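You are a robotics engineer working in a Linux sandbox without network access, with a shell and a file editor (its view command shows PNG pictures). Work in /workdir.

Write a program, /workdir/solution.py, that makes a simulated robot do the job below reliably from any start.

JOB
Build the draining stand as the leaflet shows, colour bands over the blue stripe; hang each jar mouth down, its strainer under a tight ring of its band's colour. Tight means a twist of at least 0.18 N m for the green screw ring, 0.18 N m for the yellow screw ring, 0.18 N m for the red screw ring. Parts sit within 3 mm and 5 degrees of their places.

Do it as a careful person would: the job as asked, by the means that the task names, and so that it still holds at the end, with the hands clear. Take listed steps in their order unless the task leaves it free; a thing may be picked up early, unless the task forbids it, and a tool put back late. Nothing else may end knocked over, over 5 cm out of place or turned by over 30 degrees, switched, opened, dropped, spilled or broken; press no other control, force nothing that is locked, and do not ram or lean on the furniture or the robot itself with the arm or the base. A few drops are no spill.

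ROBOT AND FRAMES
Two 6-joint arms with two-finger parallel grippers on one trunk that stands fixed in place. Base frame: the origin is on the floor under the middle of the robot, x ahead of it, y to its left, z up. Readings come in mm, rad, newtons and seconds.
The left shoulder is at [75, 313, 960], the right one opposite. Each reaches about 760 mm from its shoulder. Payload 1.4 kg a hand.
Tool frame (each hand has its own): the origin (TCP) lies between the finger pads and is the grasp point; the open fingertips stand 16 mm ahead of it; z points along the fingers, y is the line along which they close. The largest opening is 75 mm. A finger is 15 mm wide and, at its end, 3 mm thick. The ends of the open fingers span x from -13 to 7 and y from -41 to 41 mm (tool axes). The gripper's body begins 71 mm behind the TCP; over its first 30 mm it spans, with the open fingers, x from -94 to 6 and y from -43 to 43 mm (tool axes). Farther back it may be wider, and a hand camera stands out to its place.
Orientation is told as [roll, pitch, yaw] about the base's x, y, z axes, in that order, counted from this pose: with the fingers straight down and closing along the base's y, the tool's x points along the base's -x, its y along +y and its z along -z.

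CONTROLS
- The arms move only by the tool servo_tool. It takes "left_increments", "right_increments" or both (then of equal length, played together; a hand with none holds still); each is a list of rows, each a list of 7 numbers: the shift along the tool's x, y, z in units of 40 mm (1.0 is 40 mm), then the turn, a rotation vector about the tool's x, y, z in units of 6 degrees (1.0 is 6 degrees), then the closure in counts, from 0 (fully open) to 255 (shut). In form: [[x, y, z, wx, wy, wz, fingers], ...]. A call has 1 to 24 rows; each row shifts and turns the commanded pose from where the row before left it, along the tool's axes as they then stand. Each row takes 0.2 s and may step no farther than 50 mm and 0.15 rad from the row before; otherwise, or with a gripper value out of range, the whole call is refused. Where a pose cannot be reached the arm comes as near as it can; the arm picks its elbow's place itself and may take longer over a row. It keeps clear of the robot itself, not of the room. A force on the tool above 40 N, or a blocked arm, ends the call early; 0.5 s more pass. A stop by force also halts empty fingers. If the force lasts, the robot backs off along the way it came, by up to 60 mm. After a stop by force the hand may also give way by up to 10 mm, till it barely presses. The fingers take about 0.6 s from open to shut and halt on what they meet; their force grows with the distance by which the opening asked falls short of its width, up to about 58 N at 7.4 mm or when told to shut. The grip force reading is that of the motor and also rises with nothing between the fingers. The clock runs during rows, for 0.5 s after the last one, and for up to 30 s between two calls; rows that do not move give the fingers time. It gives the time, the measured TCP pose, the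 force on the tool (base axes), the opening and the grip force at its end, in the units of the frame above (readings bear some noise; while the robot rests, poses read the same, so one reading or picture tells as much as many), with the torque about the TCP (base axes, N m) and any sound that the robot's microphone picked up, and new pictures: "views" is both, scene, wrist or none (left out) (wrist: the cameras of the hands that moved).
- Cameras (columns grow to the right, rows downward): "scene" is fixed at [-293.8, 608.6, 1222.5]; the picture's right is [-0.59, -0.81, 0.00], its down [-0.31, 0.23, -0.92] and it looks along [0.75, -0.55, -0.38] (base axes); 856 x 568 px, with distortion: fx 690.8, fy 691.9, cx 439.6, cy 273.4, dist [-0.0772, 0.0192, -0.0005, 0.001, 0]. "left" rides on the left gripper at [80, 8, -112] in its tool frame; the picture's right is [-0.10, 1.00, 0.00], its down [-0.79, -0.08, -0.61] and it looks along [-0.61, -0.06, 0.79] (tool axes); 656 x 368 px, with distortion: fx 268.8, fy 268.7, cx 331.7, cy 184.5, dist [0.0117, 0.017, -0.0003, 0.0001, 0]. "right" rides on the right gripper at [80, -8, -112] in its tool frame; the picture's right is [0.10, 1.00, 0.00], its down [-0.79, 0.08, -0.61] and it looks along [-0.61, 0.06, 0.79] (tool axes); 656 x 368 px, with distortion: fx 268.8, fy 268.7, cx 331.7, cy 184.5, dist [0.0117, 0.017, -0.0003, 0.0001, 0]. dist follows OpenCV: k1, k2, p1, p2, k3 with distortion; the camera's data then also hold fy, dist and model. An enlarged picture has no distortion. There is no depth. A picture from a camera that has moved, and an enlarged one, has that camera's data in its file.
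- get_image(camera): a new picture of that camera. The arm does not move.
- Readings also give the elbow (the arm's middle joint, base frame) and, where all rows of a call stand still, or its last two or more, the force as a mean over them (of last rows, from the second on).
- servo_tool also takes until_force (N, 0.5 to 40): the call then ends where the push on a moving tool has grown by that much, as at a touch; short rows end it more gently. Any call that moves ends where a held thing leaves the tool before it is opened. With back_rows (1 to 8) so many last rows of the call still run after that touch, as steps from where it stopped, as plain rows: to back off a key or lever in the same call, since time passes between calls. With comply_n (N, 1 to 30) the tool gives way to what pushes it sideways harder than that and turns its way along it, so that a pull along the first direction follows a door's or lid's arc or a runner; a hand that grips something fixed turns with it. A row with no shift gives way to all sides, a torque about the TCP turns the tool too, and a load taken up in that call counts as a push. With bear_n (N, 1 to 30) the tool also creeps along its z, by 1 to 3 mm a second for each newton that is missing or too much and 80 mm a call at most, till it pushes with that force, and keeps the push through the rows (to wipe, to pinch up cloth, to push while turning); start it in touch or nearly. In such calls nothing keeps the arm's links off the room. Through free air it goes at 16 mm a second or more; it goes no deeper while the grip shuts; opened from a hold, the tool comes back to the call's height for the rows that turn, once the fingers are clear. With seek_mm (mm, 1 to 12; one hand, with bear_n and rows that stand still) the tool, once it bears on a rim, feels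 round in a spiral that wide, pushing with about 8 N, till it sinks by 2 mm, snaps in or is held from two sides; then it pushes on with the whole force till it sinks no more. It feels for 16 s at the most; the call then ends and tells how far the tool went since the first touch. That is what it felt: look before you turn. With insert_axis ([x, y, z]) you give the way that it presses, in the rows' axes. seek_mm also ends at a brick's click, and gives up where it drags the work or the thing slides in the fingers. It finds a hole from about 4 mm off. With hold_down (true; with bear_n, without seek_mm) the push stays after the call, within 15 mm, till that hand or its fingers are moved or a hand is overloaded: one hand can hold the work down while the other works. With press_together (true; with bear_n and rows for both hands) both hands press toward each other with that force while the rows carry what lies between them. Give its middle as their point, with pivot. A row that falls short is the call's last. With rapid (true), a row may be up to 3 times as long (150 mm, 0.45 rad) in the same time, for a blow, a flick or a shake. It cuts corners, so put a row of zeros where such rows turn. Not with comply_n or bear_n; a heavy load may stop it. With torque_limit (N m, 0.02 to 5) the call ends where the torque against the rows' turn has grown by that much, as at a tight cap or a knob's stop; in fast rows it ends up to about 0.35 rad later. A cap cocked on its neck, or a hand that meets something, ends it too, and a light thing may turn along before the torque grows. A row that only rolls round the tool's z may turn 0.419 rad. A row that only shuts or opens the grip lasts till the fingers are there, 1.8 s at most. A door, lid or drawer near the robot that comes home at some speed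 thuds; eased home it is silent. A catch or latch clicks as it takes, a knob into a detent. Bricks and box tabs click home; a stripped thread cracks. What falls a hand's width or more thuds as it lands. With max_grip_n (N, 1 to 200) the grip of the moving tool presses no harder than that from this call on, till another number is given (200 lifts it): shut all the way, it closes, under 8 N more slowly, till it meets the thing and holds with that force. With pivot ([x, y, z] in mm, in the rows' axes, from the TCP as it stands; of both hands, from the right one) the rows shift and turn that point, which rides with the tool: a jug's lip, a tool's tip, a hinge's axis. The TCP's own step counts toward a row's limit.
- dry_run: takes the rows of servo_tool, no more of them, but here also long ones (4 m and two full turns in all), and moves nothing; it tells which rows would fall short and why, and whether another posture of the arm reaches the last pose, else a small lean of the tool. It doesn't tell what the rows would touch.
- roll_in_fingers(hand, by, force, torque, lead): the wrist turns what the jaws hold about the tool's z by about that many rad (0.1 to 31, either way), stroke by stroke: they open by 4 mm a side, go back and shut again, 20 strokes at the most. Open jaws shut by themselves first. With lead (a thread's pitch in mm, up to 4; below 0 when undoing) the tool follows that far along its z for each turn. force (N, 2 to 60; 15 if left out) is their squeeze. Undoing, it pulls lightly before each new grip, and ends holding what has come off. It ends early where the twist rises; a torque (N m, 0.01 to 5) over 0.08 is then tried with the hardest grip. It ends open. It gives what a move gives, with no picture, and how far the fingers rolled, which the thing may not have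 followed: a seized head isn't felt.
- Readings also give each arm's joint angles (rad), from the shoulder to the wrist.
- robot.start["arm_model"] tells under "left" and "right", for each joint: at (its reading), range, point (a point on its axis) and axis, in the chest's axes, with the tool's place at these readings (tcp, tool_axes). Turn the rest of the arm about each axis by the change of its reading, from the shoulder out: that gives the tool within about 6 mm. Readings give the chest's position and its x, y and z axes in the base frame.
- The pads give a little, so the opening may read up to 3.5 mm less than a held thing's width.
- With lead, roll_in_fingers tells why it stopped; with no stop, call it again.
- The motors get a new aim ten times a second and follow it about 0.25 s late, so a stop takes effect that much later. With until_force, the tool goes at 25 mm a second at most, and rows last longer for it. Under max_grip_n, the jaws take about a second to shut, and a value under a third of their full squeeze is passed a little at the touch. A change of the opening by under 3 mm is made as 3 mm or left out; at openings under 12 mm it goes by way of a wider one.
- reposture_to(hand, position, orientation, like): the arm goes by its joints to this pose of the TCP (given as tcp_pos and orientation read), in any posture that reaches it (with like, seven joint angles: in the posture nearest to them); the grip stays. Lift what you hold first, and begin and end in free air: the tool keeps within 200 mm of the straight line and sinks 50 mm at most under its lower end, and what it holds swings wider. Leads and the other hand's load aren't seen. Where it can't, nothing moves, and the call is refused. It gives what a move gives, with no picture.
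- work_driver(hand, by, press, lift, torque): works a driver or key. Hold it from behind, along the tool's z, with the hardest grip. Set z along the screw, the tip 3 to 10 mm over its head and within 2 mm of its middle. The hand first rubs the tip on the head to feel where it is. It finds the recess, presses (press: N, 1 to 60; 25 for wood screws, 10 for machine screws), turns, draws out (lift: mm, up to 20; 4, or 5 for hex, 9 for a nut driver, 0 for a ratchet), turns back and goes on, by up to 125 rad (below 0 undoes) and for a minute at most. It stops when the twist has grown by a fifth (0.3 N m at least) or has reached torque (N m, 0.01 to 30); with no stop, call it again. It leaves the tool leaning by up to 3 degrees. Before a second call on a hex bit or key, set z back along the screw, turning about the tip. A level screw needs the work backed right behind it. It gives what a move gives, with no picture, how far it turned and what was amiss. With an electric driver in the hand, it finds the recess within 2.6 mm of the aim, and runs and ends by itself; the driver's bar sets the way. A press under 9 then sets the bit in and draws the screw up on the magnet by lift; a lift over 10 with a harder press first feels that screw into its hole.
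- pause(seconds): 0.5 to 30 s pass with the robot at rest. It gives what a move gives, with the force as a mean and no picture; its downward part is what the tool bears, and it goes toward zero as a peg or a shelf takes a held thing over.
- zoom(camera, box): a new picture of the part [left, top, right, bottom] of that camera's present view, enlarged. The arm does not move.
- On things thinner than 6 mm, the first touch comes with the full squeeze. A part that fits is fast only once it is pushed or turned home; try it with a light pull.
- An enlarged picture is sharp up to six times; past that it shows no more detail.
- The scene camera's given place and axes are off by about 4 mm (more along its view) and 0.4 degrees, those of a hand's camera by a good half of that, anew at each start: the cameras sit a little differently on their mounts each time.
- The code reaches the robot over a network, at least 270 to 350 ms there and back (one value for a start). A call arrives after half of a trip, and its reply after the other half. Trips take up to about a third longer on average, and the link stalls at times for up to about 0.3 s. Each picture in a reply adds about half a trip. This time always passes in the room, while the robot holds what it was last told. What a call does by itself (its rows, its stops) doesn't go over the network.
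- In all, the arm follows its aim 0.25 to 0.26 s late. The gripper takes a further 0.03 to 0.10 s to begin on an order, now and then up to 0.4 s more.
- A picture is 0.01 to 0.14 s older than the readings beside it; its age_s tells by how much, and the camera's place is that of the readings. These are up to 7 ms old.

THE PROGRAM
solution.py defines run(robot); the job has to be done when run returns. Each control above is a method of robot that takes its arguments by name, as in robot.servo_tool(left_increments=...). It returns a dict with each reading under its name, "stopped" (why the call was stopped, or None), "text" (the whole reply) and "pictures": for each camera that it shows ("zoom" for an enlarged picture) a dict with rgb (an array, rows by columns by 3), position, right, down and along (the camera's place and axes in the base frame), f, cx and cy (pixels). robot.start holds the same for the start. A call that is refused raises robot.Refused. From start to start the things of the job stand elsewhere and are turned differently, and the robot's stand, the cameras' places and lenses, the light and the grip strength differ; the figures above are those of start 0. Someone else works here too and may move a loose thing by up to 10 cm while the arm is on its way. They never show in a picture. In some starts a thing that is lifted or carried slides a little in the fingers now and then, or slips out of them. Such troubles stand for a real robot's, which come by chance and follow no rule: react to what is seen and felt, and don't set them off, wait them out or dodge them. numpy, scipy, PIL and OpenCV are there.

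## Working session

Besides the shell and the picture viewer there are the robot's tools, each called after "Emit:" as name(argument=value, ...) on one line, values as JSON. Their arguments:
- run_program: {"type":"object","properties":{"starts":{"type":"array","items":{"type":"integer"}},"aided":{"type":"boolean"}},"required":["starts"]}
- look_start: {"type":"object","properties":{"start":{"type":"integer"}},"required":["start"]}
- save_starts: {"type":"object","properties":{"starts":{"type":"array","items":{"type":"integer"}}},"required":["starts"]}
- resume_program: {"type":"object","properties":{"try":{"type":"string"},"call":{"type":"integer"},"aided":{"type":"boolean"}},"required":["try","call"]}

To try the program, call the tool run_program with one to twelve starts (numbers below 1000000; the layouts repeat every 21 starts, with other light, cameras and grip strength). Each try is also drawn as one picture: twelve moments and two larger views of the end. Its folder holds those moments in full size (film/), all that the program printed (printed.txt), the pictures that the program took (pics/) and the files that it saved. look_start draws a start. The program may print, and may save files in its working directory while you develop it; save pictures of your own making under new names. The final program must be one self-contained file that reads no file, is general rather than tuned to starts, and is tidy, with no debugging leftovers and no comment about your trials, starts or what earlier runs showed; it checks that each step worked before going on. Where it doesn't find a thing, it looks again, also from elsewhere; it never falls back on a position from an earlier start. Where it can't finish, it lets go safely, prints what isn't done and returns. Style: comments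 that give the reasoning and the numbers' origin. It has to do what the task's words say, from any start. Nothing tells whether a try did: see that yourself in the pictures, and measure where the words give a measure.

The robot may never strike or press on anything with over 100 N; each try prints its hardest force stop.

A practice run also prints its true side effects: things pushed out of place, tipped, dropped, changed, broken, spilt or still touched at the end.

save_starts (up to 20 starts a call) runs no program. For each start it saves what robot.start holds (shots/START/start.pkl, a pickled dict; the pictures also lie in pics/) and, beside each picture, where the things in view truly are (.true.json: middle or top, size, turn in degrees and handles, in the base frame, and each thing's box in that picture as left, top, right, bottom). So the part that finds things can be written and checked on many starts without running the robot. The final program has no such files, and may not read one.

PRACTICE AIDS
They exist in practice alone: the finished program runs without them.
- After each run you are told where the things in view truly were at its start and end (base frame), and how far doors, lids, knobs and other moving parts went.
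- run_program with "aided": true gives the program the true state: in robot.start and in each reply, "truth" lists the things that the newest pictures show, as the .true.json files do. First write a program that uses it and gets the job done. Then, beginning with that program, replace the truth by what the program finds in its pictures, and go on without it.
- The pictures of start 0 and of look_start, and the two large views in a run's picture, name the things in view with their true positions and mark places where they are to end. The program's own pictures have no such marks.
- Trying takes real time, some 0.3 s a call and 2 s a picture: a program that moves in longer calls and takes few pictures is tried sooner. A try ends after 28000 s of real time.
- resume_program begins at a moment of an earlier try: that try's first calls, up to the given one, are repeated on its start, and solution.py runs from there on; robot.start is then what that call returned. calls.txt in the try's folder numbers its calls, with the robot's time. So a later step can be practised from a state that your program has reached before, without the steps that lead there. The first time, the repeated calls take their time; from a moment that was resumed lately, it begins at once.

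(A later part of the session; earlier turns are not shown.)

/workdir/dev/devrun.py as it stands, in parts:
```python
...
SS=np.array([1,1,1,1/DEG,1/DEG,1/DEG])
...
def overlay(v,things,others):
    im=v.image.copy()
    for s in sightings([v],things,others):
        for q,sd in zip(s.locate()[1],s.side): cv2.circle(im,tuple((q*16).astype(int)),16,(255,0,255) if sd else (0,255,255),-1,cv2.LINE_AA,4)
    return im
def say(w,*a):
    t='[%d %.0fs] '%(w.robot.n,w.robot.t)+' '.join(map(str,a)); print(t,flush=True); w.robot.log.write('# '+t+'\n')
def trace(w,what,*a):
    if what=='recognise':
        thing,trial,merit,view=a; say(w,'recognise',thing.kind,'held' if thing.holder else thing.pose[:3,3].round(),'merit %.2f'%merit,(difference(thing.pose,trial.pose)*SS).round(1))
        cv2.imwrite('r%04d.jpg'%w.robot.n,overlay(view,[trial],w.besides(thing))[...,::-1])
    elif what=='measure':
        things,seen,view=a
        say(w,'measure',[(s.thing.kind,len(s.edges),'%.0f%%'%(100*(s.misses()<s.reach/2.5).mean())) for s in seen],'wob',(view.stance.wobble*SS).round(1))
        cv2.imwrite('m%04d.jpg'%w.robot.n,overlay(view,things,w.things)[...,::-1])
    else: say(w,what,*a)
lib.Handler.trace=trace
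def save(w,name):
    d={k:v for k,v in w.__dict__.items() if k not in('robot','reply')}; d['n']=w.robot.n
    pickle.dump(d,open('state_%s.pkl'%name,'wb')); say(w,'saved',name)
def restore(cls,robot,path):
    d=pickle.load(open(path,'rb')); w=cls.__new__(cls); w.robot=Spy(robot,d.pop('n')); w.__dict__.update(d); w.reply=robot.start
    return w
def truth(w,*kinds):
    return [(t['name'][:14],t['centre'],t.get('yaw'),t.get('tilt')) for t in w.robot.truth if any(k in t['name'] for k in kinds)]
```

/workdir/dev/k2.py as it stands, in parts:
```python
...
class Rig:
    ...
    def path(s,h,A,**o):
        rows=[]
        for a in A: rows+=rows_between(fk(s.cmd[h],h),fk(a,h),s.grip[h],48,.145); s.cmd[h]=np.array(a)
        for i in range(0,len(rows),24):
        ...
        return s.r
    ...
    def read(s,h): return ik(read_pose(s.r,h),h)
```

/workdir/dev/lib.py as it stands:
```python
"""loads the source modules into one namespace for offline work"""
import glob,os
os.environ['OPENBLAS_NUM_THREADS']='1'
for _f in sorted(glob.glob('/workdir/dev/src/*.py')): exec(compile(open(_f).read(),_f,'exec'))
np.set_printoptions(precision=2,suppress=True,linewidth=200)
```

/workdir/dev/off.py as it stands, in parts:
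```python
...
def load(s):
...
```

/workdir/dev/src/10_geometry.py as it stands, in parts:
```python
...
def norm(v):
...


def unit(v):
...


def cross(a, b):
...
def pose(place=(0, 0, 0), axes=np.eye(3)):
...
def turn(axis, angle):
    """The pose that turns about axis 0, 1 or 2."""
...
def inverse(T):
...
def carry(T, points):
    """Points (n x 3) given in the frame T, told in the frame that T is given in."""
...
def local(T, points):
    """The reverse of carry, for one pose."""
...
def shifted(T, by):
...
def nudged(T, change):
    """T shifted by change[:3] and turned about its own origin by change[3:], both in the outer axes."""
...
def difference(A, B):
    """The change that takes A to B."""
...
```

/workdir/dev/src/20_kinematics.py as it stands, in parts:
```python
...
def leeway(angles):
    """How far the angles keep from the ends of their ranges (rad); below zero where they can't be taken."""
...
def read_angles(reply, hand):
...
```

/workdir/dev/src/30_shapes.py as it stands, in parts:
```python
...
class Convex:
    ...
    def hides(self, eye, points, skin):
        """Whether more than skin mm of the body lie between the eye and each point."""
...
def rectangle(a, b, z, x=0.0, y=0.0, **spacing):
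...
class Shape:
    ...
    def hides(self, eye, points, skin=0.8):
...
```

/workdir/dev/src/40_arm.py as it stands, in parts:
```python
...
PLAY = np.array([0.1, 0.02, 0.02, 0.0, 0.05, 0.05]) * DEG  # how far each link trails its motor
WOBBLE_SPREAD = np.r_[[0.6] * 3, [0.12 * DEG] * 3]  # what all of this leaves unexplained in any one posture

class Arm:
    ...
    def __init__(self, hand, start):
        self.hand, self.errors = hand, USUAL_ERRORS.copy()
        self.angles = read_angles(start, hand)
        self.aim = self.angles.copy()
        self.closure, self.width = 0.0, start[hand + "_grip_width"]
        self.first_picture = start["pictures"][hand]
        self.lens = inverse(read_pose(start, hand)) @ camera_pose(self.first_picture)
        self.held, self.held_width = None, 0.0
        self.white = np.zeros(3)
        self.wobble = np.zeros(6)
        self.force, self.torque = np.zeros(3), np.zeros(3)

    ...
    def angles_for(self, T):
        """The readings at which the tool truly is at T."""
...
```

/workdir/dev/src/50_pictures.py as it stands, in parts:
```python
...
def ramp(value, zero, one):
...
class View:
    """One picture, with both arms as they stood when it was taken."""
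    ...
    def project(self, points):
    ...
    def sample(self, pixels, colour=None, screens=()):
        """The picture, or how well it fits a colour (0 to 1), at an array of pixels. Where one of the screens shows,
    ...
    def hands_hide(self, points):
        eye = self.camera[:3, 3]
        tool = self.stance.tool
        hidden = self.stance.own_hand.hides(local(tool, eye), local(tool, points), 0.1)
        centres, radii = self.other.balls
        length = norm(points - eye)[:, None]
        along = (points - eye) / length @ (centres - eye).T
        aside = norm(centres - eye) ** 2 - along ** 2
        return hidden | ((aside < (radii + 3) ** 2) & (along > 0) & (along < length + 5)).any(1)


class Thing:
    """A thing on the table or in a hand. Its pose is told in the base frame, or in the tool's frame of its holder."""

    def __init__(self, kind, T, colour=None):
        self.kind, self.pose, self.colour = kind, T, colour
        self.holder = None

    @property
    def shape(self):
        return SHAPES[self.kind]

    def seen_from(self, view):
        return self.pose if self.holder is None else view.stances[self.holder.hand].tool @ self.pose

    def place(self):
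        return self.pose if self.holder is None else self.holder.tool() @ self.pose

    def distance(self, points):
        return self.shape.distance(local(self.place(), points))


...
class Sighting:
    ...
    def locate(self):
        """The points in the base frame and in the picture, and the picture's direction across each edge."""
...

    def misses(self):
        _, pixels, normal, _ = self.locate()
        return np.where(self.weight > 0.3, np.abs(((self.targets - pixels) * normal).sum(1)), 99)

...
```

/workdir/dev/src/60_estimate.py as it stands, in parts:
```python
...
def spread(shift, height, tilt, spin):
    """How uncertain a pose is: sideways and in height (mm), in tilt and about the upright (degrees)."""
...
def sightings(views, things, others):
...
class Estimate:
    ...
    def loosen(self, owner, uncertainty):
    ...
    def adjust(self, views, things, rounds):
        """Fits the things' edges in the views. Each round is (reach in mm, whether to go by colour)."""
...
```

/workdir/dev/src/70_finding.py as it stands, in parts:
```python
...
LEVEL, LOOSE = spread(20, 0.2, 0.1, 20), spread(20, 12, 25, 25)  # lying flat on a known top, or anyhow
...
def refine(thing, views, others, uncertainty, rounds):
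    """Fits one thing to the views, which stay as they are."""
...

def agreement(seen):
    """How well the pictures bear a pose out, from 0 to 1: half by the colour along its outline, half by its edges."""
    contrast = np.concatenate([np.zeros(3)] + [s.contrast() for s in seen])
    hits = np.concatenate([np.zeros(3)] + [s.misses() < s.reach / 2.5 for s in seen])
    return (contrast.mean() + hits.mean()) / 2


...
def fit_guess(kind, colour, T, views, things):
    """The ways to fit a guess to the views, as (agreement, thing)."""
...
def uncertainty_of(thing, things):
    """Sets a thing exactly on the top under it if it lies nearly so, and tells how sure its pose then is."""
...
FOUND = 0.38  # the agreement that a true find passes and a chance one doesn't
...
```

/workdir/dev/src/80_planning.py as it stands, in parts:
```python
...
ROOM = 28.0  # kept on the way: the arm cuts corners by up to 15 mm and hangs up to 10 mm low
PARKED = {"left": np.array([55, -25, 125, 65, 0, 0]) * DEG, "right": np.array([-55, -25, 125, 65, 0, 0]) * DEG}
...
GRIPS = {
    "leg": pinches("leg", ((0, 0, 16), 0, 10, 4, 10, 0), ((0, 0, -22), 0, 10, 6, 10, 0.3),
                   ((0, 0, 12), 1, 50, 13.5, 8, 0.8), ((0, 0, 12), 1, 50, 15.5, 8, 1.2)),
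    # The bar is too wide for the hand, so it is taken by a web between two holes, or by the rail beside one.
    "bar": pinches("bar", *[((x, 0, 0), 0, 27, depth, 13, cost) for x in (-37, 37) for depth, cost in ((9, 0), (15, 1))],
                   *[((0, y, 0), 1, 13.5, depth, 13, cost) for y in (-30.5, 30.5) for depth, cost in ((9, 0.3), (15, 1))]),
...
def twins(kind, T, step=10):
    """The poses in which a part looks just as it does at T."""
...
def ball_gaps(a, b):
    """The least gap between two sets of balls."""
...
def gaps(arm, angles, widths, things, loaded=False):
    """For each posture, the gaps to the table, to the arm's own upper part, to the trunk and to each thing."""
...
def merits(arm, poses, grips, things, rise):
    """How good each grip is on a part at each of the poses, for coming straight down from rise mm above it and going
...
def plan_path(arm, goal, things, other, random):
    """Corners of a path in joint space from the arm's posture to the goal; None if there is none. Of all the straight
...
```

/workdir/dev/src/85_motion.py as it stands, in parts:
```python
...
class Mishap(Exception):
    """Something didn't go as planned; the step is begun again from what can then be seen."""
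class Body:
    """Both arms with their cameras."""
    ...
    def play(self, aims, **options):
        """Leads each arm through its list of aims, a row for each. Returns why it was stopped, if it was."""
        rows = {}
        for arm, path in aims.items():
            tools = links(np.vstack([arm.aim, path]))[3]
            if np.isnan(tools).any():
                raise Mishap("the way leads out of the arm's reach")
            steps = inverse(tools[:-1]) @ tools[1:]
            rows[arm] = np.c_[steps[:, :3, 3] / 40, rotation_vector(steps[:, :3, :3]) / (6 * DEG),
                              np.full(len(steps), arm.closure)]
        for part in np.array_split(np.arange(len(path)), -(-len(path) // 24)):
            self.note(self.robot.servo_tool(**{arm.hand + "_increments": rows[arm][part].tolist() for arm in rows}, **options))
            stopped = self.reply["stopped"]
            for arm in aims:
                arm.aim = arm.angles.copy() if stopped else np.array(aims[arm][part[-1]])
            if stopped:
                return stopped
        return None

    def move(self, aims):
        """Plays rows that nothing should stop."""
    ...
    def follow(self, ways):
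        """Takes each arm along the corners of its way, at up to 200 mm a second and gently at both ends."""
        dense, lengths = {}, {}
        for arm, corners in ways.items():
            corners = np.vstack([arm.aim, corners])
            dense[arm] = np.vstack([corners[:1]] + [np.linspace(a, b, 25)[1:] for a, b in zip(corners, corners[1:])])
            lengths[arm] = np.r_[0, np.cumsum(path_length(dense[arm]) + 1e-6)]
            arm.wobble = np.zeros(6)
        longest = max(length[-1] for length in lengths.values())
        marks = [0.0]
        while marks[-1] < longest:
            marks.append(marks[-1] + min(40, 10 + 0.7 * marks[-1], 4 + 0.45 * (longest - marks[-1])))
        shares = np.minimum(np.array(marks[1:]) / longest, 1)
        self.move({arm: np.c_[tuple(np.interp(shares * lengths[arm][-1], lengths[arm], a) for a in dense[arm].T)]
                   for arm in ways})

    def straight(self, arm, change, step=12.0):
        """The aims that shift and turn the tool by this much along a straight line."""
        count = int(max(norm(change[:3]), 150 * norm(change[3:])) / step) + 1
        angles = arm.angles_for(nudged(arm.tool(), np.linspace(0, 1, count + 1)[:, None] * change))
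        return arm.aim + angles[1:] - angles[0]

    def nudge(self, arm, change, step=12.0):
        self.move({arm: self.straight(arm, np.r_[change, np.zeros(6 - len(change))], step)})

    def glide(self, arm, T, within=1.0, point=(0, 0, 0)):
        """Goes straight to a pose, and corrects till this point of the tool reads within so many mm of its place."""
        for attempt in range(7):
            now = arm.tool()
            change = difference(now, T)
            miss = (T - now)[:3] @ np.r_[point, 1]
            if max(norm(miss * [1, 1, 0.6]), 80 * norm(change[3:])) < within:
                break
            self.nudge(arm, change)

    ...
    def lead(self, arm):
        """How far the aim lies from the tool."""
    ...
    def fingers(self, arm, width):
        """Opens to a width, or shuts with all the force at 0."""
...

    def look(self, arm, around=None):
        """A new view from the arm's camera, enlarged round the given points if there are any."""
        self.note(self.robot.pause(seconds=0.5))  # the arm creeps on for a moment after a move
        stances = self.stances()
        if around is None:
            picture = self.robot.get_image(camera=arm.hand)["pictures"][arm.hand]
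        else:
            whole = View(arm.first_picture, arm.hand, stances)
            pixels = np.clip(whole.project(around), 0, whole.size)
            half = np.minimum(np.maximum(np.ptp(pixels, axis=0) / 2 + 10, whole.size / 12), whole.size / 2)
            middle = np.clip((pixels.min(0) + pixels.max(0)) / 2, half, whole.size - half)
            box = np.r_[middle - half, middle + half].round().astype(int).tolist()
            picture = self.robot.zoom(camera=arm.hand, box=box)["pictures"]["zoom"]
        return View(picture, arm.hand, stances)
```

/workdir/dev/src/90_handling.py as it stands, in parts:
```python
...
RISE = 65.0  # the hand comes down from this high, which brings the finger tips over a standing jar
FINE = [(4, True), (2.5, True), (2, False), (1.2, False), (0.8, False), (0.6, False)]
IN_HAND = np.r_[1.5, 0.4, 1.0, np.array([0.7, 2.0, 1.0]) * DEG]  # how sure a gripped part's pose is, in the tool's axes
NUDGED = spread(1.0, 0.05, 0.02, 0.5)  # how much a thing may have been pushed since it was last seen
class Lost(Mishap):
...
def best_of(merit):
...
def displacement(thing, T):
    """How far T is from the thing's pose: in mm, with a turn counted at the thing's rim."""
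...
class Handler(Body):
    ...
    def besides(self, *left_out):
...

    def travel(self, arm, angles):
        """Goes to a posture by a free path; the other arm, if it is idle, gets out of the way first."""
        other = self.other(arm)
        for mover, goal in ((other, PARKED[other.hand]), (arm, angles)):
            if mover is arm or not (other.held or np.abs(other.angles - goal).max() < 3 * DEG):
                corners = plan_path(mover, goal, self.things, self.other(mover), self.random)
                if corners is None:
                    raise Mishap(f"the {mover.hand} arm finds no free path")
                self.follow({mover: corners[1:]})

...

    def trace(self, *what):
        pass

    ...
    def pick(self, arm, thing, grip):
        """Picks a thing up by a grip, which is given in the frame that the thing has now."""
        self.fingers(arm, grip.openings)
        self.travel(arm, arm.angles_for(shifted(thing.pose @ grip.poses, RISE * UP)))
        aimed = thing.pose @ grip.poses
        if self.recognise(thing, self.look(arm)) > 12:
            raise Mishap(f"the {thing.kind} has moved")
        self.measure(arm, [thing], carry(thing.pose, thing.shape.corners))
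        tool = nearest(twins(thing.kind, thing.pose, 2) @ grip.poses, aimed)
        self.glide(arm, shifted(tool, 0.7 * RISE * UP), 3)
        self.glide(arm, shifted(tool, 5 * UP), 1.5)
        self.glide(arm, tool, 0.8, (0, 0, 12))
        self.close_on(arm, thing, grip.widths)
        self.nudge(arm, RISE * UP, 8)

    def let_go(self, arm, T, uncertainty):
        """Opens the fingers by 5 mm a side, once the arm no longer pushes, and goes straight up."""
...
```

Emit:
run_program(starts=[0], aided=true)

```text
start 0: the program ran to its end; ended at 169 s after 80 calls; force stops 0; side effects: none; picture: runs/010_start0/film.png
truly, at the start (base frame, mm): drip dish middle [540.0, 90.0, 746.0], turned -90.0 degrees; holed bar middle [513.0, 490.0, 765.0], turned -2.0 degrees; stand leg middle [599.0, 377.0, 785.0], turned -92.0 degrees; stand leg middle [597.0, 317.0, 785.0], turned -92.0 degrees; sprouting jar middle [425.0, 72.0, 786.0], turned -129.0 degrees; mesh strainer middle [556.0, -284.0, 751.0], turned -175.0 degrees; sprouting jar middle [646.0, -256.0, 796.0], turned 46.0 degrees; mesh strainer middle [780.0, -371.0, 741.0], turned 47.0 degrees; sprouting jar middle [644.0, -43.0, 762.0], turned 4.0 degrees; mesh strainer middle [430.0, -221.0, 751.0], turned -97.0 degrees; green screw ring middle [341.0, 226.0, 743.0], turned -156.0 degrees; yellow screw ring middle [409.0, 383.0, 753.0], turned -92.0 degrees; red screw ring middle [499.0, 380.0, 753.0], turned -92.0 degrees; draining stand parts board middle [510.0, 410.0, 748.0], turned -92.0 degrees; draining stand parts board middle [508.0, -247.0, 740.0], turned -88.0 degrees
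truly, at the end (base frame, mm): drip dish middle [540.0, 90.0, 746.0], turned -90.0 degrees; holed bar middle [513.0, 490.0, 765.0], turned -2.0 degrees; stand leg middle [599.0, 377.0, 785.0], turned -92.0 degrees; stand leg middle [541.0, -34.0, 780.0], turned -90.0 degrees; sprouting jar middle [425.0, 72.0, 786.0], turned -129.0 degrees; mesh strainer middle [556.0, -284.0, 751.0], turned -175.0 degrees; sprouting jar middle [646.0, -256.0, 796.0], turned 46.0 degrees; mesh strainer middle [780.0, -371.0, 741.0], turned 47.0 degrees; sprouting jar middle [644.0, -43.0, 762.0], turned 4.0 degrees; mesh strainer middle [430.0, -221.0, 751.0], turned -97.0 degrees; green screw ring middle [341.0, 226.0, 743.0], turned -156.0 degrees; yellow screw ring middle [409.0, 383.0, 753.0], turned -92.0 degrees; red screw ring middle [499.0, 380.0, 753.0], turned -92.0 degrees; draining stand parts board middle [508.0, -247.0, 740.0], turned -88.0 degrees; draining stand leaflet middle [858.0, 81.0, 868.0], turned -82.0 degrees
truly, parts that move: pizza box right back ear turns from 90 (shut) to 0 (open) degrees: 0 at the start, 0 to 0 on the way, 0 at the end
48236716 1.4950593453448289 [[-0.    1.    0.   -0.  ]
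 [ 0.74  0.   -0.67  1.19]
 [-0.67  0.   -0.74 20.31]
 [ 0.    0.    0.    1.  ]]
[26 102s] recognise leg [604. 314. 786.] merit 0.92 [-0.2  1.6  0.   0.  -0.  -0.5]
[28 104s] measure [('leg', 62, '94%')] wob [ 0.  -0.4 -0.1 -0.   0.  -0. ]
[39 120s] saved leg
[41 121s] recognise leg held merit 0.86 [-0.2 -0.   0.2  0.7  0.  -0.2]
[44 127s] recognise dish [546.  87. 735.] merit 0.58 [-4.5 -1.1 -0.   0.   0.  -3.3]
[44 127s] recognise leg held merit 0.82 [-0.4 -0.   0.5  0.9 -0.  -0.4]
[46 129s] measure [('leg', 72, '89%'), ('dish', 110, '63%')] wob [-0.   0.  -0.1  0.   0.   0. ]
[46 129s] leg in tool [-0.8  0.1 -1.1  0.1 -0.  -0.2] dish [544.31  85.44 735.01] off [ -2.4  -5.3 -45.7   0.4  -0.1   0.2]
[55 139s] measure [('leg', 72, '92%'), ('dish', 121, '45%')] wob [-0.2 -0.2 -0.2 -0.   0.   0. ]
[55 139s] leg in tool [-0.7  0.1 -1.1 -0.  -0.1 -0.1] dish [545.72  86.32 735.01] off [  1.3   1.3 -31.7   0.    0.1   0.2]
[62 148s] saved over
[62 148s] sink [  0.4   0.9 -22.3   0.2  -0.1   0. ] lead [ 0.7 -2.3  5.3 -0.2 -0.6 -0. ] [-1.4  2.6  0.1]
[63 149s] sink [ -0.6   0.4 -22.9  -0.    0.3   0. ] lead [ 0.2 -1.9  1.8 -0.3 -0.4 -0. ] [-0.3  0.6 -0.9]
[64 150s] sink [ -1.   -0.6 -21.5   0.    0.3  -0. ] lead [-0.7 -2.3  0.4 -0.2 -0.1 -0. ] [-1.2  0.3 -1. ]
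[65 151s] sink [ -0.3   0.4 -20.4   0.1   0.3   0.2] lead [-1.1 -2.  -1.3 -0.1  0.2  0.2] [ 0.7 -0.4  1. ]
[66 152s] sink [  0.4  -0.1 -18.8   0.2  -0.1   0.1] lead [-0.7 -2.1 -2.7  0.   0.2  0.3] [-1.6  0.9  0.8]
[67 153s] sink [  0.6  -1.1 -14.3  -0.1  -0.3  -0.2] lead [-0.1 -3.2 -1.3 -0.  -0.2  0. ] [ 1.1 -0.9  0.4]
[68 154s] sink [  0.9   0.5 -10.4  -0.   -0.3  -0.2] lead [ 0.8 -2.8 -0.4 -0.1 -0.5 -0.2] [-0.5  0.5 -0.9]
[69 156s] sink [ 0.5  0.6 -8.9 -0.2 -0.2  0.3] lead [ 1.4 -2.3 -1.7 -0.3 -0.7  0.1] [-0.3  0.6  0.7]
[70 157s] sink [ 0.4  0.2 -6.  -0.1 -0.1  0.1] lead [ 1.7 -2.1 -1.7 -0.4 -0.7  0.2] [ 1.  -0.2  0.3]
[71 158s] sink [ 0.  -0.1 -3.4 -0.1 -0.1  0. ] lead [ 1.7 -2.2 -2.1 -0.4 -0.8  0.3] [-0.5 -1.1  1.7]
[72 159s] sink [ 0.3  0.3 -3.2 -0.1 -0.1  0.1] lead [ 1.9 -1.9 -4.9 -0.5 -0.9  0.4] [-1.4  0.1  2.4]
[73 160s] sink [ 0.4  0.4 -3.  -0.1  0.1  0.1] lead [ 2.1 -1.8 -7.7 -0.7 -0.8  0.5] [-2.  -0.1  4.3]
[80 168s] recognise leg [546. -38. 779.] merit 0.62 [ 4.9  0.4  0.   0.   0.  -0.2]
[80 168s] [('drip dish', [540.0, 90.0, 746.0], -90.0, 0), ('stand leg', [599.0, 377.0, 785.0], -92.0, 0), ('stand leg', [541.0, -34.0, 780.0], -90.0, 0)]
```

```bash
cd /workdir/runs/010_start0; cat > /workdir/dev/mont.py <<'EOF'
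import sys,cv2,numpy as np
# mont.py cols height files...
cols,h=int(sys.argv[1]),int(sys.argv[2]); ims=[]
for f in sys.argv[3:]:
    im=cv2.imread(f); s=h/im.shape[0]; s=min(s,h*1.8/im.shape[1]); im=cv2.resize(im,None,fx=s,fy=s,interpolation=cv2.INTER_AREA if s<1 else cv2.INTER_CUBIC)
    cv2.putText(im,f.split('/')[-1][:-4],(3,12),0,.4,(0,0,255),1); ims.append(np.pad(im,((0,h-im.shape[0]),(0,2),(0,0))))
rows=[np.hstack(ims[i:i+cols]) for i in range(0,len(ims),cols)]; W=max(r.shape[1] for r in rows)
cv2.imwrite('/workdir/view/a.png',np.vstack([np.pad(r,((0,2),(0,W-r.shape[1]),(0,0))) for r in rows]))
EOF
ls *.jpg; python3 /workdir/dev/mont.py 3 400 pics/$(ls pics | grep left.png | tail -2 | head -1) m0046.jpg m0055.jpg; head -30 printed.txt | cut -c1-120 | head -22
```

```text
m0028.jpg
m0046.jpg
m0055.jpg
r0026.jpg
r0041.jpg
r0044.jpg
r0080.jpg
{'green': -74.0, 'yellow': 0.0, 'red': 74.0} [ 1. -0.  0.] [0.04 1.   0.  ]
board blue [ 511.  -253.4  734.9]
board blue [515.3 407.1 734.6]
dish white [546.   87.2 734.8]
bar wood [518.6 488.  765.1]
ring green [345.6 223.3 743.2]
ring yellow [414.8 381.7 753.1]
ring red [505.3 378.3 753.1]
leg wood [603.5 313.9 785.5]
leg wood [605.6 374.2 785.5]
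leaflet white [862.6  74.2 735. ]
cloth white [ 680.6 -509.4  735. ]
jar jade [ 651.8 -263.2  796.1]
jar jade [429.5  66.6 786.1]
jar jade [651.6 -49.8 762.9]
strainer steel [ 433.7 -226.8  751.6]
strainer steel [ 560.3 -291.5  751.6]
strainer steel [ 786.5 -378.9  741.5]
[21 91s] saved survey
1.353892148236716 1.4950593453448289 [[-0.    1.    0.   -0.  ]
 [ 0.74  0.   -0.67  1.19]
 [-0.67  0.   -0.74 20.31]
```

View /workdir/view/a.png

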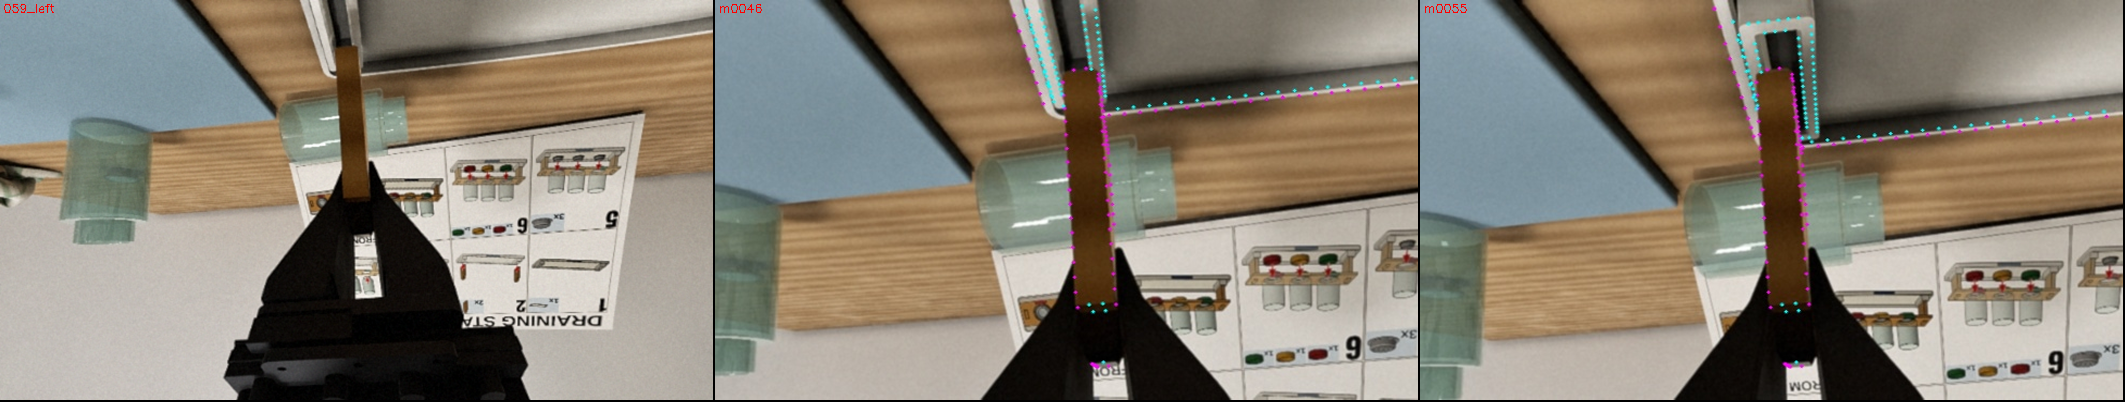

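```bash
cd /workdir/runs/010_start0; sed -n '17,62p' trace.txt | grep -v '^#' | sed 's/servo_tool //; s/ t \[.*//' | cut -c1-130
```

```text
9 25s l rows 1 sum [0. 0. 0. 0. 0. 0.] grip 0 -> p [327.0, 279.1, 983.3] w 74.9 f [-0.12, 0.81, -0.24]
9 25s r rows 1 sum [0. 0. 0. 0. 0. 0.] grip 0 -> p [388.4, -84.6, 936.8] w 74.9 f [-1.05, -0.15, -0.45]
10 29s l rows 14 sum [ -2.3 -64.2  36.1  12.4 -13.6 -92.8] grip 0 -> p [286.4, 307.0, 938.6] w 74.9 f [0.7, -0.6, 0.8]
10 29s r rows 14 sum [ 18.8  71.5 -12.7  -5.2  31.8   5.5] grip 0 -> p [352.5, -148.5, 947.9] w 74.9 f [0.8, 0.6, -0.5]
11 32s l rows 13 sum [-25.1 -45.2   4.4  13.6   0.2 -77.5] grip 0 -> p [311.9, 269.7, 926.6] w 74.9 f [0.0, 0.6, -1.1]
11 32s r rows 13 sum [ 32.8  42.8 -27.1   7.3  25.8   5. ] grip 0 -> p [327.6, -189.2, 983.8] w 74.9 f [-0.4, 1.3, -1.2]
12 34s l rows 1 sum [0. 0. 0. 0. 0. 0.] grip 0 -> p [311.9, 269.8, 926.6] w 74.9 f [-0.01, -0.16, 0.15]
12 34s r rows 1 sum [0. 0. 0. 0. 0. 0.] grip 0 -> p [326.6, -188.8, 983.4] w 74.9 f [0.26, 0.55, 0.21]
13 38s l rows 18 sum [ -8.5 -55.9  -2.6  10.3  -1.3  27.8] grip 0 -> p [338.5, 221.6, 932.5] w 74.9 f [-0.8, 0.4, -1.1]
13 38s r rows 18 sum [  2.1  89.1  84.1 -51.9 -11.9 112.4] grip 0 -> p [286.9, -229.4, 893.1] w 74.9 f [-0.8, -0.4, -0.3]
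14 43s l rows 17 sum [-25.8 -46.6   5.3   8.4  -3.4  24.3] grip 0 -> p [361.3, 172.6, 938.7] w 74.9 f [-1.0, 0.1, -0.4]
14 43s r rows 17 sum [-58.2  84.1 -73.5 -37.6  25.1  99.3] grip 0 -> p [387.9, -243.3, 947.3] w 74.9 f [-0.8, 0.5, -0.7]
15 44s l rows 1 sum [0. 0. 0. 0. 0. 0.] grip 0 -> p [361.3, 172.6, 938.7] w 74.9 f [-0.63, 0.58, -0.39]
15 44s r rows 1 sum [0. 0. 0. 0. 0. 0.] grip 0 -> p [387.9, -243.2, 947.3] w 74.9 f [-0.56, 0.34, -0.27]
16 49s l rows 21 sum [-54.2 -18.8   8.8 -10.9  22.4 -63.6] grip 0 -> p [417.7, 164.1, 943.5] w 74.9 f [-0.9, -0.1, 0.0]
16 49s r rows 21 sum [ -22.4  -69.9  -84.9    0.8  -12.8 -125.2] grip 0 -> p [370.9, -338.3, 983.2] w 74.9 f [0.3, -0.9, -0.8]
17 50s l rows 1 sum [0. 0. 0. 0. 0. 0.] grip 0 -> p [417.8, 164.1, 943.5] w 74.9 f [-1.08, 0.36, -0.43]
17 50s r rows 1 sum [0. 0. 0. 0. 0. 0.] grip 0 -> p [371.0, -338.3, 983.2] w 74.9 f [0.42, 0.1, -0.16]
18 54s l rows 13 sum [-19.7  18.2 -32.2  13.7  -3.2  85.7] grip 0 -> p [435.5, 179.1, 972.7] w 74.9 f [-1.2, 0.2, -0.1]
18 54s r rows 13 sum [ 32.9 -26.7  12.    8.9   6.   -3.9] grip 0 -> p [360.5, -367.7, 952.6] w 74.9 f [1.1, -0.7, 0.4]
19 58s l rows 13 sum [-53.   61.7 -20.2  -0.4 -12.6  77.5] grip 0 -> p [503.4, 150.6, 1014.5] w 74.9 f [0.7, 0.4, 0.0]
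19 58s r rows 13 sum [ 30.1 -19.1  11.5   8.    5.7  -3.2] grip 0 -> p [349.7, -394.0, 928.8] w 74.9 f [1.6, 0.1, 0.1]
20 59s l rows 1 sum [0. 0. 0. 0. 0. 0.] grip 0 -> p [503.4, 150.6, 1014.4] w 74.9 f [0.82, -0.11, 0.07]
20 59s r rows 1 sum [0. 0. 0. 0. 0. 0.] grip 0 -> p [349.7, -394.0, 928.8] w 74.9 f [0.69, -0.09, 0.08]
22 92s l rows 1 sum [0. 0. 0. 0. 0. 0.] grip 153 -> p [502.9, 148.5, 1017.2] w 29.4 f [-1.55, 0.34, -0.76]
23 96s r rows 15 sum [164.4 -68.6 -91.4  24.3   1.1  83.1] grip 0 -> p [164.0, -448.0, 974.0] w 74.9 f [1.4, 0.0, 0.9]
24 101s l rows 19 sum [ 177.2  100.   113.6  -37.8    6.4 -103.7] grip 153 -> p [599.9, 315.7, 868.3] w 29.4 f [-0.4, 0.1, 0.3]
29 106s l rows 2 sum [15.8  0.4 17.1 -0.3  0.2 -0.4] grip 153 -> p [600.1, 316.6, 845.8] w 29.4 f [1.9, -0.1, 0.2]
30 108s l rows 4 sum [27.5 -0.8 30.6 -0.2  0.2 -0.3] grip 153 -> p [597.9, 316.7, 803.8] w 29.4 f [0.9, 0.5, 0.7]
31 109s l rows 1 sum [-1.7  0.4  0.3 -0.1 -0.2  0.1] grip 153 -> p [599.9, 316.9, 804.1] w 29.4 f [2.6, 0.5, -0.2]
32 110s l rows 1 sum [3.2 0.6 3.  0.2 0.2 0. ] grip 153 -> p [599.0, 318.0, 798.5] w 29.4 f [0.7, -0.2, -0.2]
33 111s l rows 1 sum [-1.2 -0.4 -0.7  0.1 -0.2  0.2] grip 153 -> p [599.0, 318.0, 798.7] w 29.4 f [-0.1, -0.1, 0.2]
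34 112s l rows 1 sum [-1.1 -0.5 -0.5  0.3 -0.1  0.2] grip 153 -> p [599.1, 317.7, 798.7] w 29.4 f [0.3, 0.9, 0.0]
35 114s l rows 1 sum [-1.2 -0.3 -0.6  0.  -0.1 -0.1] grip 153 -> p [599.1, 317.5, 798.8] w 29.4 f [0.0, 0.6, 0.3]
36 115s l rows 1 sum [-1.2 -0.2 -0.6  0.  -0.1 -0.1] grip 153 -> p [599.8, 317.1, 799.3] w 29.4 f [0.5, -0.6, -1.1]
37 116s l rows 1 sum [-0.4  0.6 -0.8  0.1  0.  -0. ] grip 153 -> p [599.7, 317.7, 799.0] w 29.4 f [0.4, 0.4, -0.8]
38 117s l rows 1 sum [0. 0. 0. 0. 0. 0.] grip 255 -> p [599.8, 317.5, 799.0] w 9.1 f [0.56, -0.12, 0.01]
39 120s l rows 9 sum [-42.    1.4 -49.7   0.    0.   -0. ] grip 255 -> p [597.5, 318.4, 861.1] w 9.1 f [-3.8, 0.2, -0.9]
42 126s l rows 15 sum [  63.4 -340.6  -37.8   -2.6   -0.7   -1. ] grip 255 -> p [544.1, -29.3, 839.5] w 9.1 f [-3.0, 3.1, -0.1]
```

```bash
cd /workdir/dev; cat > a.py <<'EOF'
from lib import *
import pickle
for h in HANDS:
  R=[]
  for s in range(12):
    L=pickle.load(open(f'/workdir/survey/008_start{s}.pkl','rb'))
    A=np.array([read_angles(r,h) for r in L]); C=np.array([A[0]]+[r['cmd'][h] for r in L[1:]])
    d=np.sign(np.round(np.diff(C,axis=0),3)); lag=(C-A)[1:]/DEG; row=[]
    for k in range(6):
        m=d[:,k]!=0; M=np.c_[d[m,k],np.ones(m.sum())]; c=np.linalg.lstsq(M,lag[m,k],rcond=None)[0]; row.append((*c,(lag[m,k]-M@c).std()))
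    R.append(row)
  R=np.array(R); print(h,'F',R[:,:,0].mean(0),'sd',R[:,:,0].std(0),'sag',R[:,:,1].mean(0),'sd',R[:,:,1].std(0),'resid',R[:,:,2].mean(0))
  print(R[:,:,0].T)
EOF
python3 a.py
```

```text
left F [0.15 0.18 0.07 0.18 0.26 0.22] sd [0.06 0.08 0.13 0.1  0.04 0.08] sag [ 0.04 -0.03  0.07  0.02 -0.03  0.03] sd [0.05 0.08 0.13 0.1  0.07 0.05] resid [0.12 0.14 0.23 0.19 0.11 0.21]
[[ 0.19  0.09  0.09  0.13  0.11  0.28  0.09  0.24  0.08  0.2   0.18  0.08]
 [ 0.16  0.19  0.16  0.1   0.17  0.2   0.22  0.07  0.24  0.34  0.06  0.26]
 [ 0.03  0.06  0.13  0.03  0.1   0.31  0.16 -0.27  0.09  0.08 -0.03  0.17]
 [ 0.31  0.21  0.11  0.09  0.11  0.27  0.23 -0.02  0.21  0.23  0.1   0.31]
 [ 0.24  0.24  0.23  0.33  0.19  0.33  0.25  0.27  0.24  0.26  0.25  0.27]
 [ 0.11  0.18  0.19  0.36  0.27  0.24  0.11  0.3   0.31  0.18  0.2   0.17]]
right F [0.17 0.31 0.24 0.18 0.24 0.24] sd [0.04 0.1  0.1  0.06 0.05 0.06] sag [-0.03  0.    0.04 -0.04  0.01 -0.01] sd [0.06 0.1  0.11 0.09 0.07 0.08] resid [0.1  0.22 0.32 0.24 0.16 0.15]
[[ 0.17  0.23  0.1   0.17  0.16  0.14  0.1   0.17  0.22  0.21  0.16  0.15]
 [ 0.27  0.48  0.35  0.27  0.27  0.14  0.3   0.21  0.23  0.5   0.34  0.35]
 [ 0.27  0.36  0.26  0.2   0.18  0.14  0.31 -0.01  0.21  0.4   0.24  0.28]
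 [ 0.18  0.31  0.19  0.17  0.14  0.1   0.2   0.06  0.17  0.26  0.2   0.16]
 [ 0.19  0.32  0.27  0.18  0.23  0.25  0.27  0.23  0.27  0.31  0.25  0.15]
 [ 0.27  0.23  0.28  0.16  0.34  0.37  0.19  0.18  0.22  0.2   0.25  0.2 ]]
```

```bash
cd /workdir/dev; python3 - <<'EOF'
p='src/40_arm.py'; s=open(p).read()
s=s.replace('''WOBBLE_SPREAD =''','''STICKING = np.array([0.15, 0.25, 0.15, 0.15, 0.22, 0.2]) * DEG  # how far each motor trails its aim
WOBBLE_SPREAD =''')
s=s.replace("        self.aim = self.angles.copy()\n","        self.aim, self.heading = self.angles.copy(), np.zeros(6)\n")
open(p,'w').write(s)

p='src/85_motion.py'; s=open(p).read()
s=s.replace('''            arm.wobble = np.zeros(6)
''','''            arm.wobble, arm.heading = np.zeros(6), np.tanh((corners[-1] - corners[-2]) / DEG)
''')
i=s.index("    def straight("); j=s.index("    def glide(")
s=s[:i]+'''    def nudge(self, arm, change, step=12.0):
        """Shifts the tool along a straight line, and turns it if the change has six numbers."""
        change = np.r_[change, np.zeros(6 - len(change))]
        count = int(max(norm(change[:3]), 150 * norm(change[3:])) / step) + 1
        angles = arm.angles_for(nudged(arm.tool(), np.linspace(0, 1, count + 1)[:, None] * change))
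        # A joint that turns round has to be led through its sticking first.
        heading = np.nan_to_num(np.tanh((angles[-1] - angles[-2]) / (0.1 * DEG)))
        turning = (heading - arm.heading) * np.abs(heading)
        arm.heading = arm.heading + turning
        self.move({arm: arm.aim + angles[1:] - angles[0] + STICKING * turning})

'''+s[j:]
i=s.index("    def look(")
s=s[:i]+'''    def look(self, arms, around=None):
        """New views from the arms' cameras, enlarged round the given points if there are any."""
        self.note(self.robot.pause(seconds=0.5))  # an arm creeps on for a moment after a move
        stances, views = self.stances(), []
        for arm in arms:
            if around is None:
                picture = self.robot.get_image(camera=arm.hand)["pictures"][arm.hand]
            else:
                whole = View(arm.first_picture, arm.hand, stances)
                pixels = np.clip(whole.project(around), 0, whole.size)
                half = np.minimum(np.maximum(np.ptp(pixels, axis=0) / 2 + 10, whole.size / 12), whole.size / 2)
                middle = np.clip((pixels.min(0) + pixels.max(0)) / 2, half, whole.size - half)
                box = np.r_[middle - half, middle + half].round().astype(int).tolist()
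                picture = self.robot.zoom(camera=arm.hand, box=box)["pictures"]["zoom"]
            views.append(View(picture, arm.hand, stances))
        return views
'''
open(p,'w').write(s)

p='src/50_pictures.py'; s=open(p).read()
i=s.index("        hidden = self.stance.own_hand.hides("); j=s.index("class Thing:")
s=s[:i]+'''        return self.stance.own_hand.hides(local(tool, eye), local(tool, points), 0.1) | behind(self.other.balls, eye, points)


def behind(balls, eye, points):
    centres, radii = balls
    length = norm(points - eye)[:, None]
    along = (points - eye) / length @ (centres - eye).T
    aside = norm(centres - eye) ** 2 - along ** 2
    return ((aside < (radii + 3) ** 2) & (along > 0) & (along < length + 5)).any(1)


'''+s[j:]
s=s.replace('''    def misses(self):''','''    def steps(self, uncertainty, reach=30):
        """How sharply the picture changes at each of some places across each edge, and by how many of these places
        the edge shifts with a change of the thing's pose."""
        points, pixels, normal, slope = self.locate()
        rows = np.c_[slope, cross(points - self.thing.seen_from(self.view)[:3, 3], slope)]
        step = max(0.8, np.median(norm(rows * uncertainty)) / 9)
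        profile = self.view.sample(pixels[:, None] + normal[:, None] * step * np.arange(-reach - 1, reach + 2)[:, None])
        return np.sqrt(ramp(norm(profile[:, 2:] - profile[:, :-2]), 4, 90)).astype(np.float32), rows / step

    def misses(self):''')
open(p,'w').write(s)

p='src/70_finding.py'; s=open(p).read()
s=s.replace('''def agreement(seen):''','''def sweep(thing, views, others, uncertainty):
    """Tries thousands of poses round the thing's, and keeps the one whose edges, all together, lie on the sharpest
    steps. Edge by edge, a fit would slip onto a neighbouring one, as on the dish's narrow rim."""
    seen = [sighting.steps(uncertainty) for sighting in sightings(views, [thing], others)]
    if seen:
        sharpness, rows = (np.vstack(part) for part in zip(*seen))
        last, best, random = sharpness.shape[1] - 1, np.zeros(6), np.random.default_rng(0)
        for share in (1, 0.4, 0.15):
            changes = best + share * uncertainty * random.normal(size=(1000, 6))
            places = np.clip((changes @ rows.T + last / 2).round().astype(int), 0, last)
            score = cv2.GaussianBlur(sharpness, (9, 1), 1.5 * share)[np.arange(len(rows)), places].mean(1)
            best = changes[(score - 0.004 * norm(changes / uncertainty) ** 2).argmax()]
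        thing.pose = nudged(thing.pose, best)


def agreement(seen):''')
open(p,'w').write(s)

p='src/80_planning.py'; s=open(p).read()
s+='''

def vantage(arm, marks, things, busy, random, distances=(170, 380), across=None):
    """A posture from which the arm's camera sees the marks well, or None. It keeps clear of the other arm in each of
    its busy postures, and looks across the given line of sight if it can."""
    count, middle = 4000, marks.mean(0)
    heading, dip = random.uniform(0, 2 * np.pi, count), random.uniform(15, 80, count) * DEG
    distance = random.uniform(*distances, count)
    # The marks should show 15 degrees above the picture's middle, where the fingers are out of the way.
    cameras = (pose(middle) @ turn(2, heading) @ turn(1, np.pi / 2 + dip) @ pose(-distance[:, None] * UP)
               @ turn(2, random.uniform(0, 2 * np.pi, count)) @ turn(0, -15 * DEG))
    angles = arm.angles_for(cameras @ inverse(arm.lens))
    worth = -distance / 150 - np.abs(dip - 45 * DEG) - 0.1 * norm(angles - arm.angles)
    if across is not None:
        worth += 1.5 * norm(cross(unit(middle - cameras[:, :3, 3]), across))
    usable = np.flatnonzero(leeway(angles) > 3 * DEG)
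    room = gaps(arm, angles[usable], WIDEST, things).min(-1)
    for balls in busy:
        room = np.minimum(room, ball_gaps(arm.balls(angles[usable], WIDEST), balls) - 15)
    usable = usable[room > ROOM]
    usable = usable[np.argsort(-worth[usable])[:40]]
    for i in usable:
        eye = cameras[i, :3, 3]
        hidden = [thing.shape.hides(local(thing.place(), eye), local(thing.place(), marks), 3) for thing in things]
        worth[i] -= 4 * np.any(hidden + [behind(balls, eye, marks) for balls in busy], 0).mean()
    return angles[usable[worth[usable].argmax()]] if len(usable) else None
'''
open(p,'w').write(s)

p='src/90_handling.py'; s=open(p).read()
i=s.index("    def travel("); j=s.index("    def trace(")
s=s[:i]+'''    def travel(self, arm, angles, alone=True):
        """Goes to a posture by a free path. If the arm is to work there alone, the other one gets out of the way."""
        other = self.other(arm)
        if alone and not other.held and np.abs(other.angles - PARKED[other.hand]).max() > 3 * DEG:
            self.travel(other, PARKED[other.hand], False)
        corners = plan_path(arm, angles, self.things, other, self.random)
        if corners is None:
            raise Mishap(f"the {arm.hand} arm finds no free path")
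        self.follow({arm: corners[1:]})

    def recognise(self, thing, views):
        """Makes sure that the views show the thing about where it is thought to be, and follows it if it isn't quite
        there. Returns how far off it was."""
        others = self.besides(thing)
        trial = Thing(thing.kind, thing.pose, thing.colour)
        trial.holder = thing.holder
        if thing.holder:
            rounds = [(10, True), (7, True), (5, True), (3, True), (2, False), (1.2, False)]
            merit = agreement(refine(trial, views, others, IN_HAND * [4, 1, 6, 2, 5, 2], rounds))
        else:
            sweep(trial, views, others, spread(2.5, 0.5, 0.1, 0.8))
            merit = agreement(refine(trial, views, others, LEVEL, [(1.5, False), (1.5, False)])) + 0.05
            fits = fit_guess(thing.kind, thing.colour, thing.pose, views, others)
            merit, trial = max([(merit + 0.05, trial)] + fits, key=lambda fit: fit[0])
        self.trace("recognise", thing, trial, merit, views)
        if merit < FOUND:
            raise Lost(thing)
        off = displacement(thing, trial.pose)
        if off > 1.5:
            thing.pose = trial.pose
            self.estimate.add(thing, IN_HAND if thing.holder else uncertainty_of(thing, self.things))
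        return off

    def measure(self, arms, things, around):
        """Fits the things, and the arms' wobble, to pictures that are enlarged round the given points."""
        views = self.look(arms, around)
        for thing in things:
            self.estimate.loosen(thing, IN_HAND / 3 if thing.holder else NUDGED)
        seen = self.estimate.adjust(views, things, FINE)
        for hand, stance in views[0].stances.items():
            self.arms[hand].wobble = stance.wobble
        self.trace("measure", things, seen, views)

    def watch(self, arm, marks, tools):
        """Brings the other arm's camera to where it sees the marks while this arm goes through these tool poses.
        Returns the arms whose cameras are then of use."""
        other = self.other(arm)
        busy = [arm.balls(arm.angles_for(T), arm.width) for T in tools]
        sight = unit(marks.mean(0) - (tools[-1] @ arm.lens)[:3, 3])
        angles = None if other.held else vantage(other, marks, self.things, busy, self.random, across=sight)
        if angles is None:
            return [arm]
        self.fingers(other, WIDEST)
        self.travel(other, angles, False)
        return [arm, other]

    def sink(self, arm, T, push):
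        """Lowers the tool toward T, till it is there or the aim has gone push mm farther than the tool. Returns how
        far above T it then is."""
        slack = self.lead(arm)[2]
        while True:
            change = difference(arm.tool(), T)
            short = -change[2]
            if short < 0.5 or slack - self.lead(arm)[2] > push:
                return short
            change[2] = -np.clip(short + 1, 3, 6)
            self.nudge(arm, change, 4)

'''+s[j:]
s=s.replace("FINE = [(4, True), (2.5, True), (2, False), (1.2, False), (0.8, False), (0.6, False)]","FINE = [(2, False), (1.5, False), (1.2, False), (0.8, False), (0.6, False), (0.6, False)]")
s=s.replace("self.recognise(thing, self.look(arm))","self.recognise(thing, self.look([arm]))").replace("self.measure(arm, [thing],","self.measure([arm], [thing],")
open(p,'w').write(s)

p='devrun.py'; s=open(p).read()
i=s.index("def trace("); j=s.index("lib.Handler.trace")
s=s[:i]+'''def trace(w,what,*a):
    if what=='recognise':
        thing,trial,merit,views=a; say(w,'recognise',thing.kind,'held' if thing.holder else thing.pose[:3,3].round(),'merit %.2f'%merit,(difference(thing.pose,trial.pose)*SS).round(1))
        for v in views: cv2.imwrite('r%04d%s%s.jpg'%(w.robot.n,thing.kind[:3],v.stance.arm.hand[0]),overlay(v,[trial],w.besides(thing))[...,::-1])
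        keep(w,'r%04d%s'%(w.robot.n,thing.kind[:3]),views,[thing])
    elif what=='measure':
        things,seen,views=a
        say(w,'measure',' '.join('%s:%s %d %.0f%%'%(s.view.stance.arm.hand[0],s.thing.kind,len(s.edges),100*(s.misses()<s.reach/2.5).mean()) for s in seen),'wob',*[(v.stance.wobble*SS).round(1) for v in views])
        for v in views: cv2.imwrite('m%04d%s.jpg'%(w.robot.n,v.stance.arm.hand[0]),overlay(v,things,w.things)[...,::-1])
        keep(w,'m%04d'%w.robot.n,views,things)
    else: say(w,what,*a)
KEEP=True
def keep(w,name,views,things):
    if KEEP:
        maps=[v.maps for v in views]
        for v in views: v.maps={}
        pickle.dump((views,things,w.estimate,w.table),open(name+'.pkl','wb'))
        for v,m in zip(views,maps): v.maps=m
_note=lib.Body.note
def note(w,reply):
    _note(w,reply)
_play=lib.Body.play
def play(w,aims,**o):
    r=_play(w,aims,**o)
    with open('lag.txt','a') as f:
        for a in aims: f.write(' '.join(map(str,[w.robot.n,HANDS.index(a.hand),*a.aim,*a.angles,*a.force,*a.torque]))+'\\n')
    return r
lib.Body.play=play
'''+s[j:]
open(p,'w').write(s)
EOF
cat > ../solution.py <<'EOF'
import sys; sys.path.insert(0,'/workdir/dev')
from devrun import *
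def carry_to(w,arm,thing,target,goals,depth,marks,ignore=()):
    G=GRIPS[thing.kind]; P=twins(thing.kind,thing.pose)
    a=merits(arm,P,G,w.things,RISE); b=merits(arm,goals(),G,w.besides(thing,*ignore),RISE)
    i,j=best_of(a+b.max(0)); k=b[:,j].argmax(); say(w,'grip',a[i,j],b[k,j],G.widths[j],G.poses[j][:3,2])
    thing.pose=P[i]; w.pick(arm,thing,G[j]); say(w,'width',arm.width)
    w.recognise(thing,w.look([arm]))
    tool=lambda: goals()[k]@inverse(thing.pose)
    w.travel(arm,arm.angles_for(shifted(tool(),(depth+25)*UP)))
    eyes=w.watch(arm,marks(),[arm.tool(),tool()])
    v=w.look(eyes)
    for t in target+[thing]: w.recognise(t,v)
    for h in (depth+12,depth+4):
        w.measure(eyes,[thing]+target,np.vstack([marks()+d for d in ((12,12,-10),(-12,-12,-10),(0,0,h+30))]))
        say(w,'in tool',(difference(inverse(G.poses[j]),thing.pose)*SS).round(1),'off',(difference(thing.place(),goals()[k])*SS).round(1))
        w.glide(arm,shifted(tool(),h*UP),.6,thing.pose[:3,3])
    say(w,'short',w.sink(arm,tool(),9),(difference(arm.tool(),tool())*SS).round(1))
    for n in range(5):
        w.nudge(arm,-6*UP); w.note(w.robot.pause(seconds=1)); say(w,'press',(difference(arm.tool(),tool())*SS).round(1),'lead',(w.lead(arm)*SS).round(1),arm.force,arm.torque)
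    w.let_go(arm,goals()[k],spread(1,2,1,1))
    w.recognise(thing,w.look(eyes)); say(w,truth(w,thing.kind,'dish'))
def run(robot):
    w=restore(Handler,robot,'/workdir/runs/010_start0/state_survey.pkl')
    for a in w.arms.values(): a.heading=np.zeros(6)
    dish,bar=w.estimate.all('dish')[0],w.estimate.all('bar')[0]
    arm=w.arms['left']; legs=w.estimate.all('leg')
    for leg,x in zip(legs,ENDS[::-1]):
        carry_to(w,arm,leg,[dish],lambda: twins('leg',dish.pose@pose((x,0,DISH_FLOOR+LEG_HALF))),20,lambda: carry(dish.pose,rectangle(6,26,SOCKET_TOP,x,step=12)[:,:3]))
    save(w,'legs')
    carry_to(w,arm,bar,legs,lambda: (dish.pose@pose((0,0,DISH_FLOOR+LEG_HALF+LEG_SHOULDER+BAR_HALF)))[None],14,lambda: np.vstack([carry(l.pose,rectangle(3.5,12,LEG_HALF,step=8)[:,:3]) for l in legs]))
    save(w,'bar')
EOF
```

```text
(no output)
```

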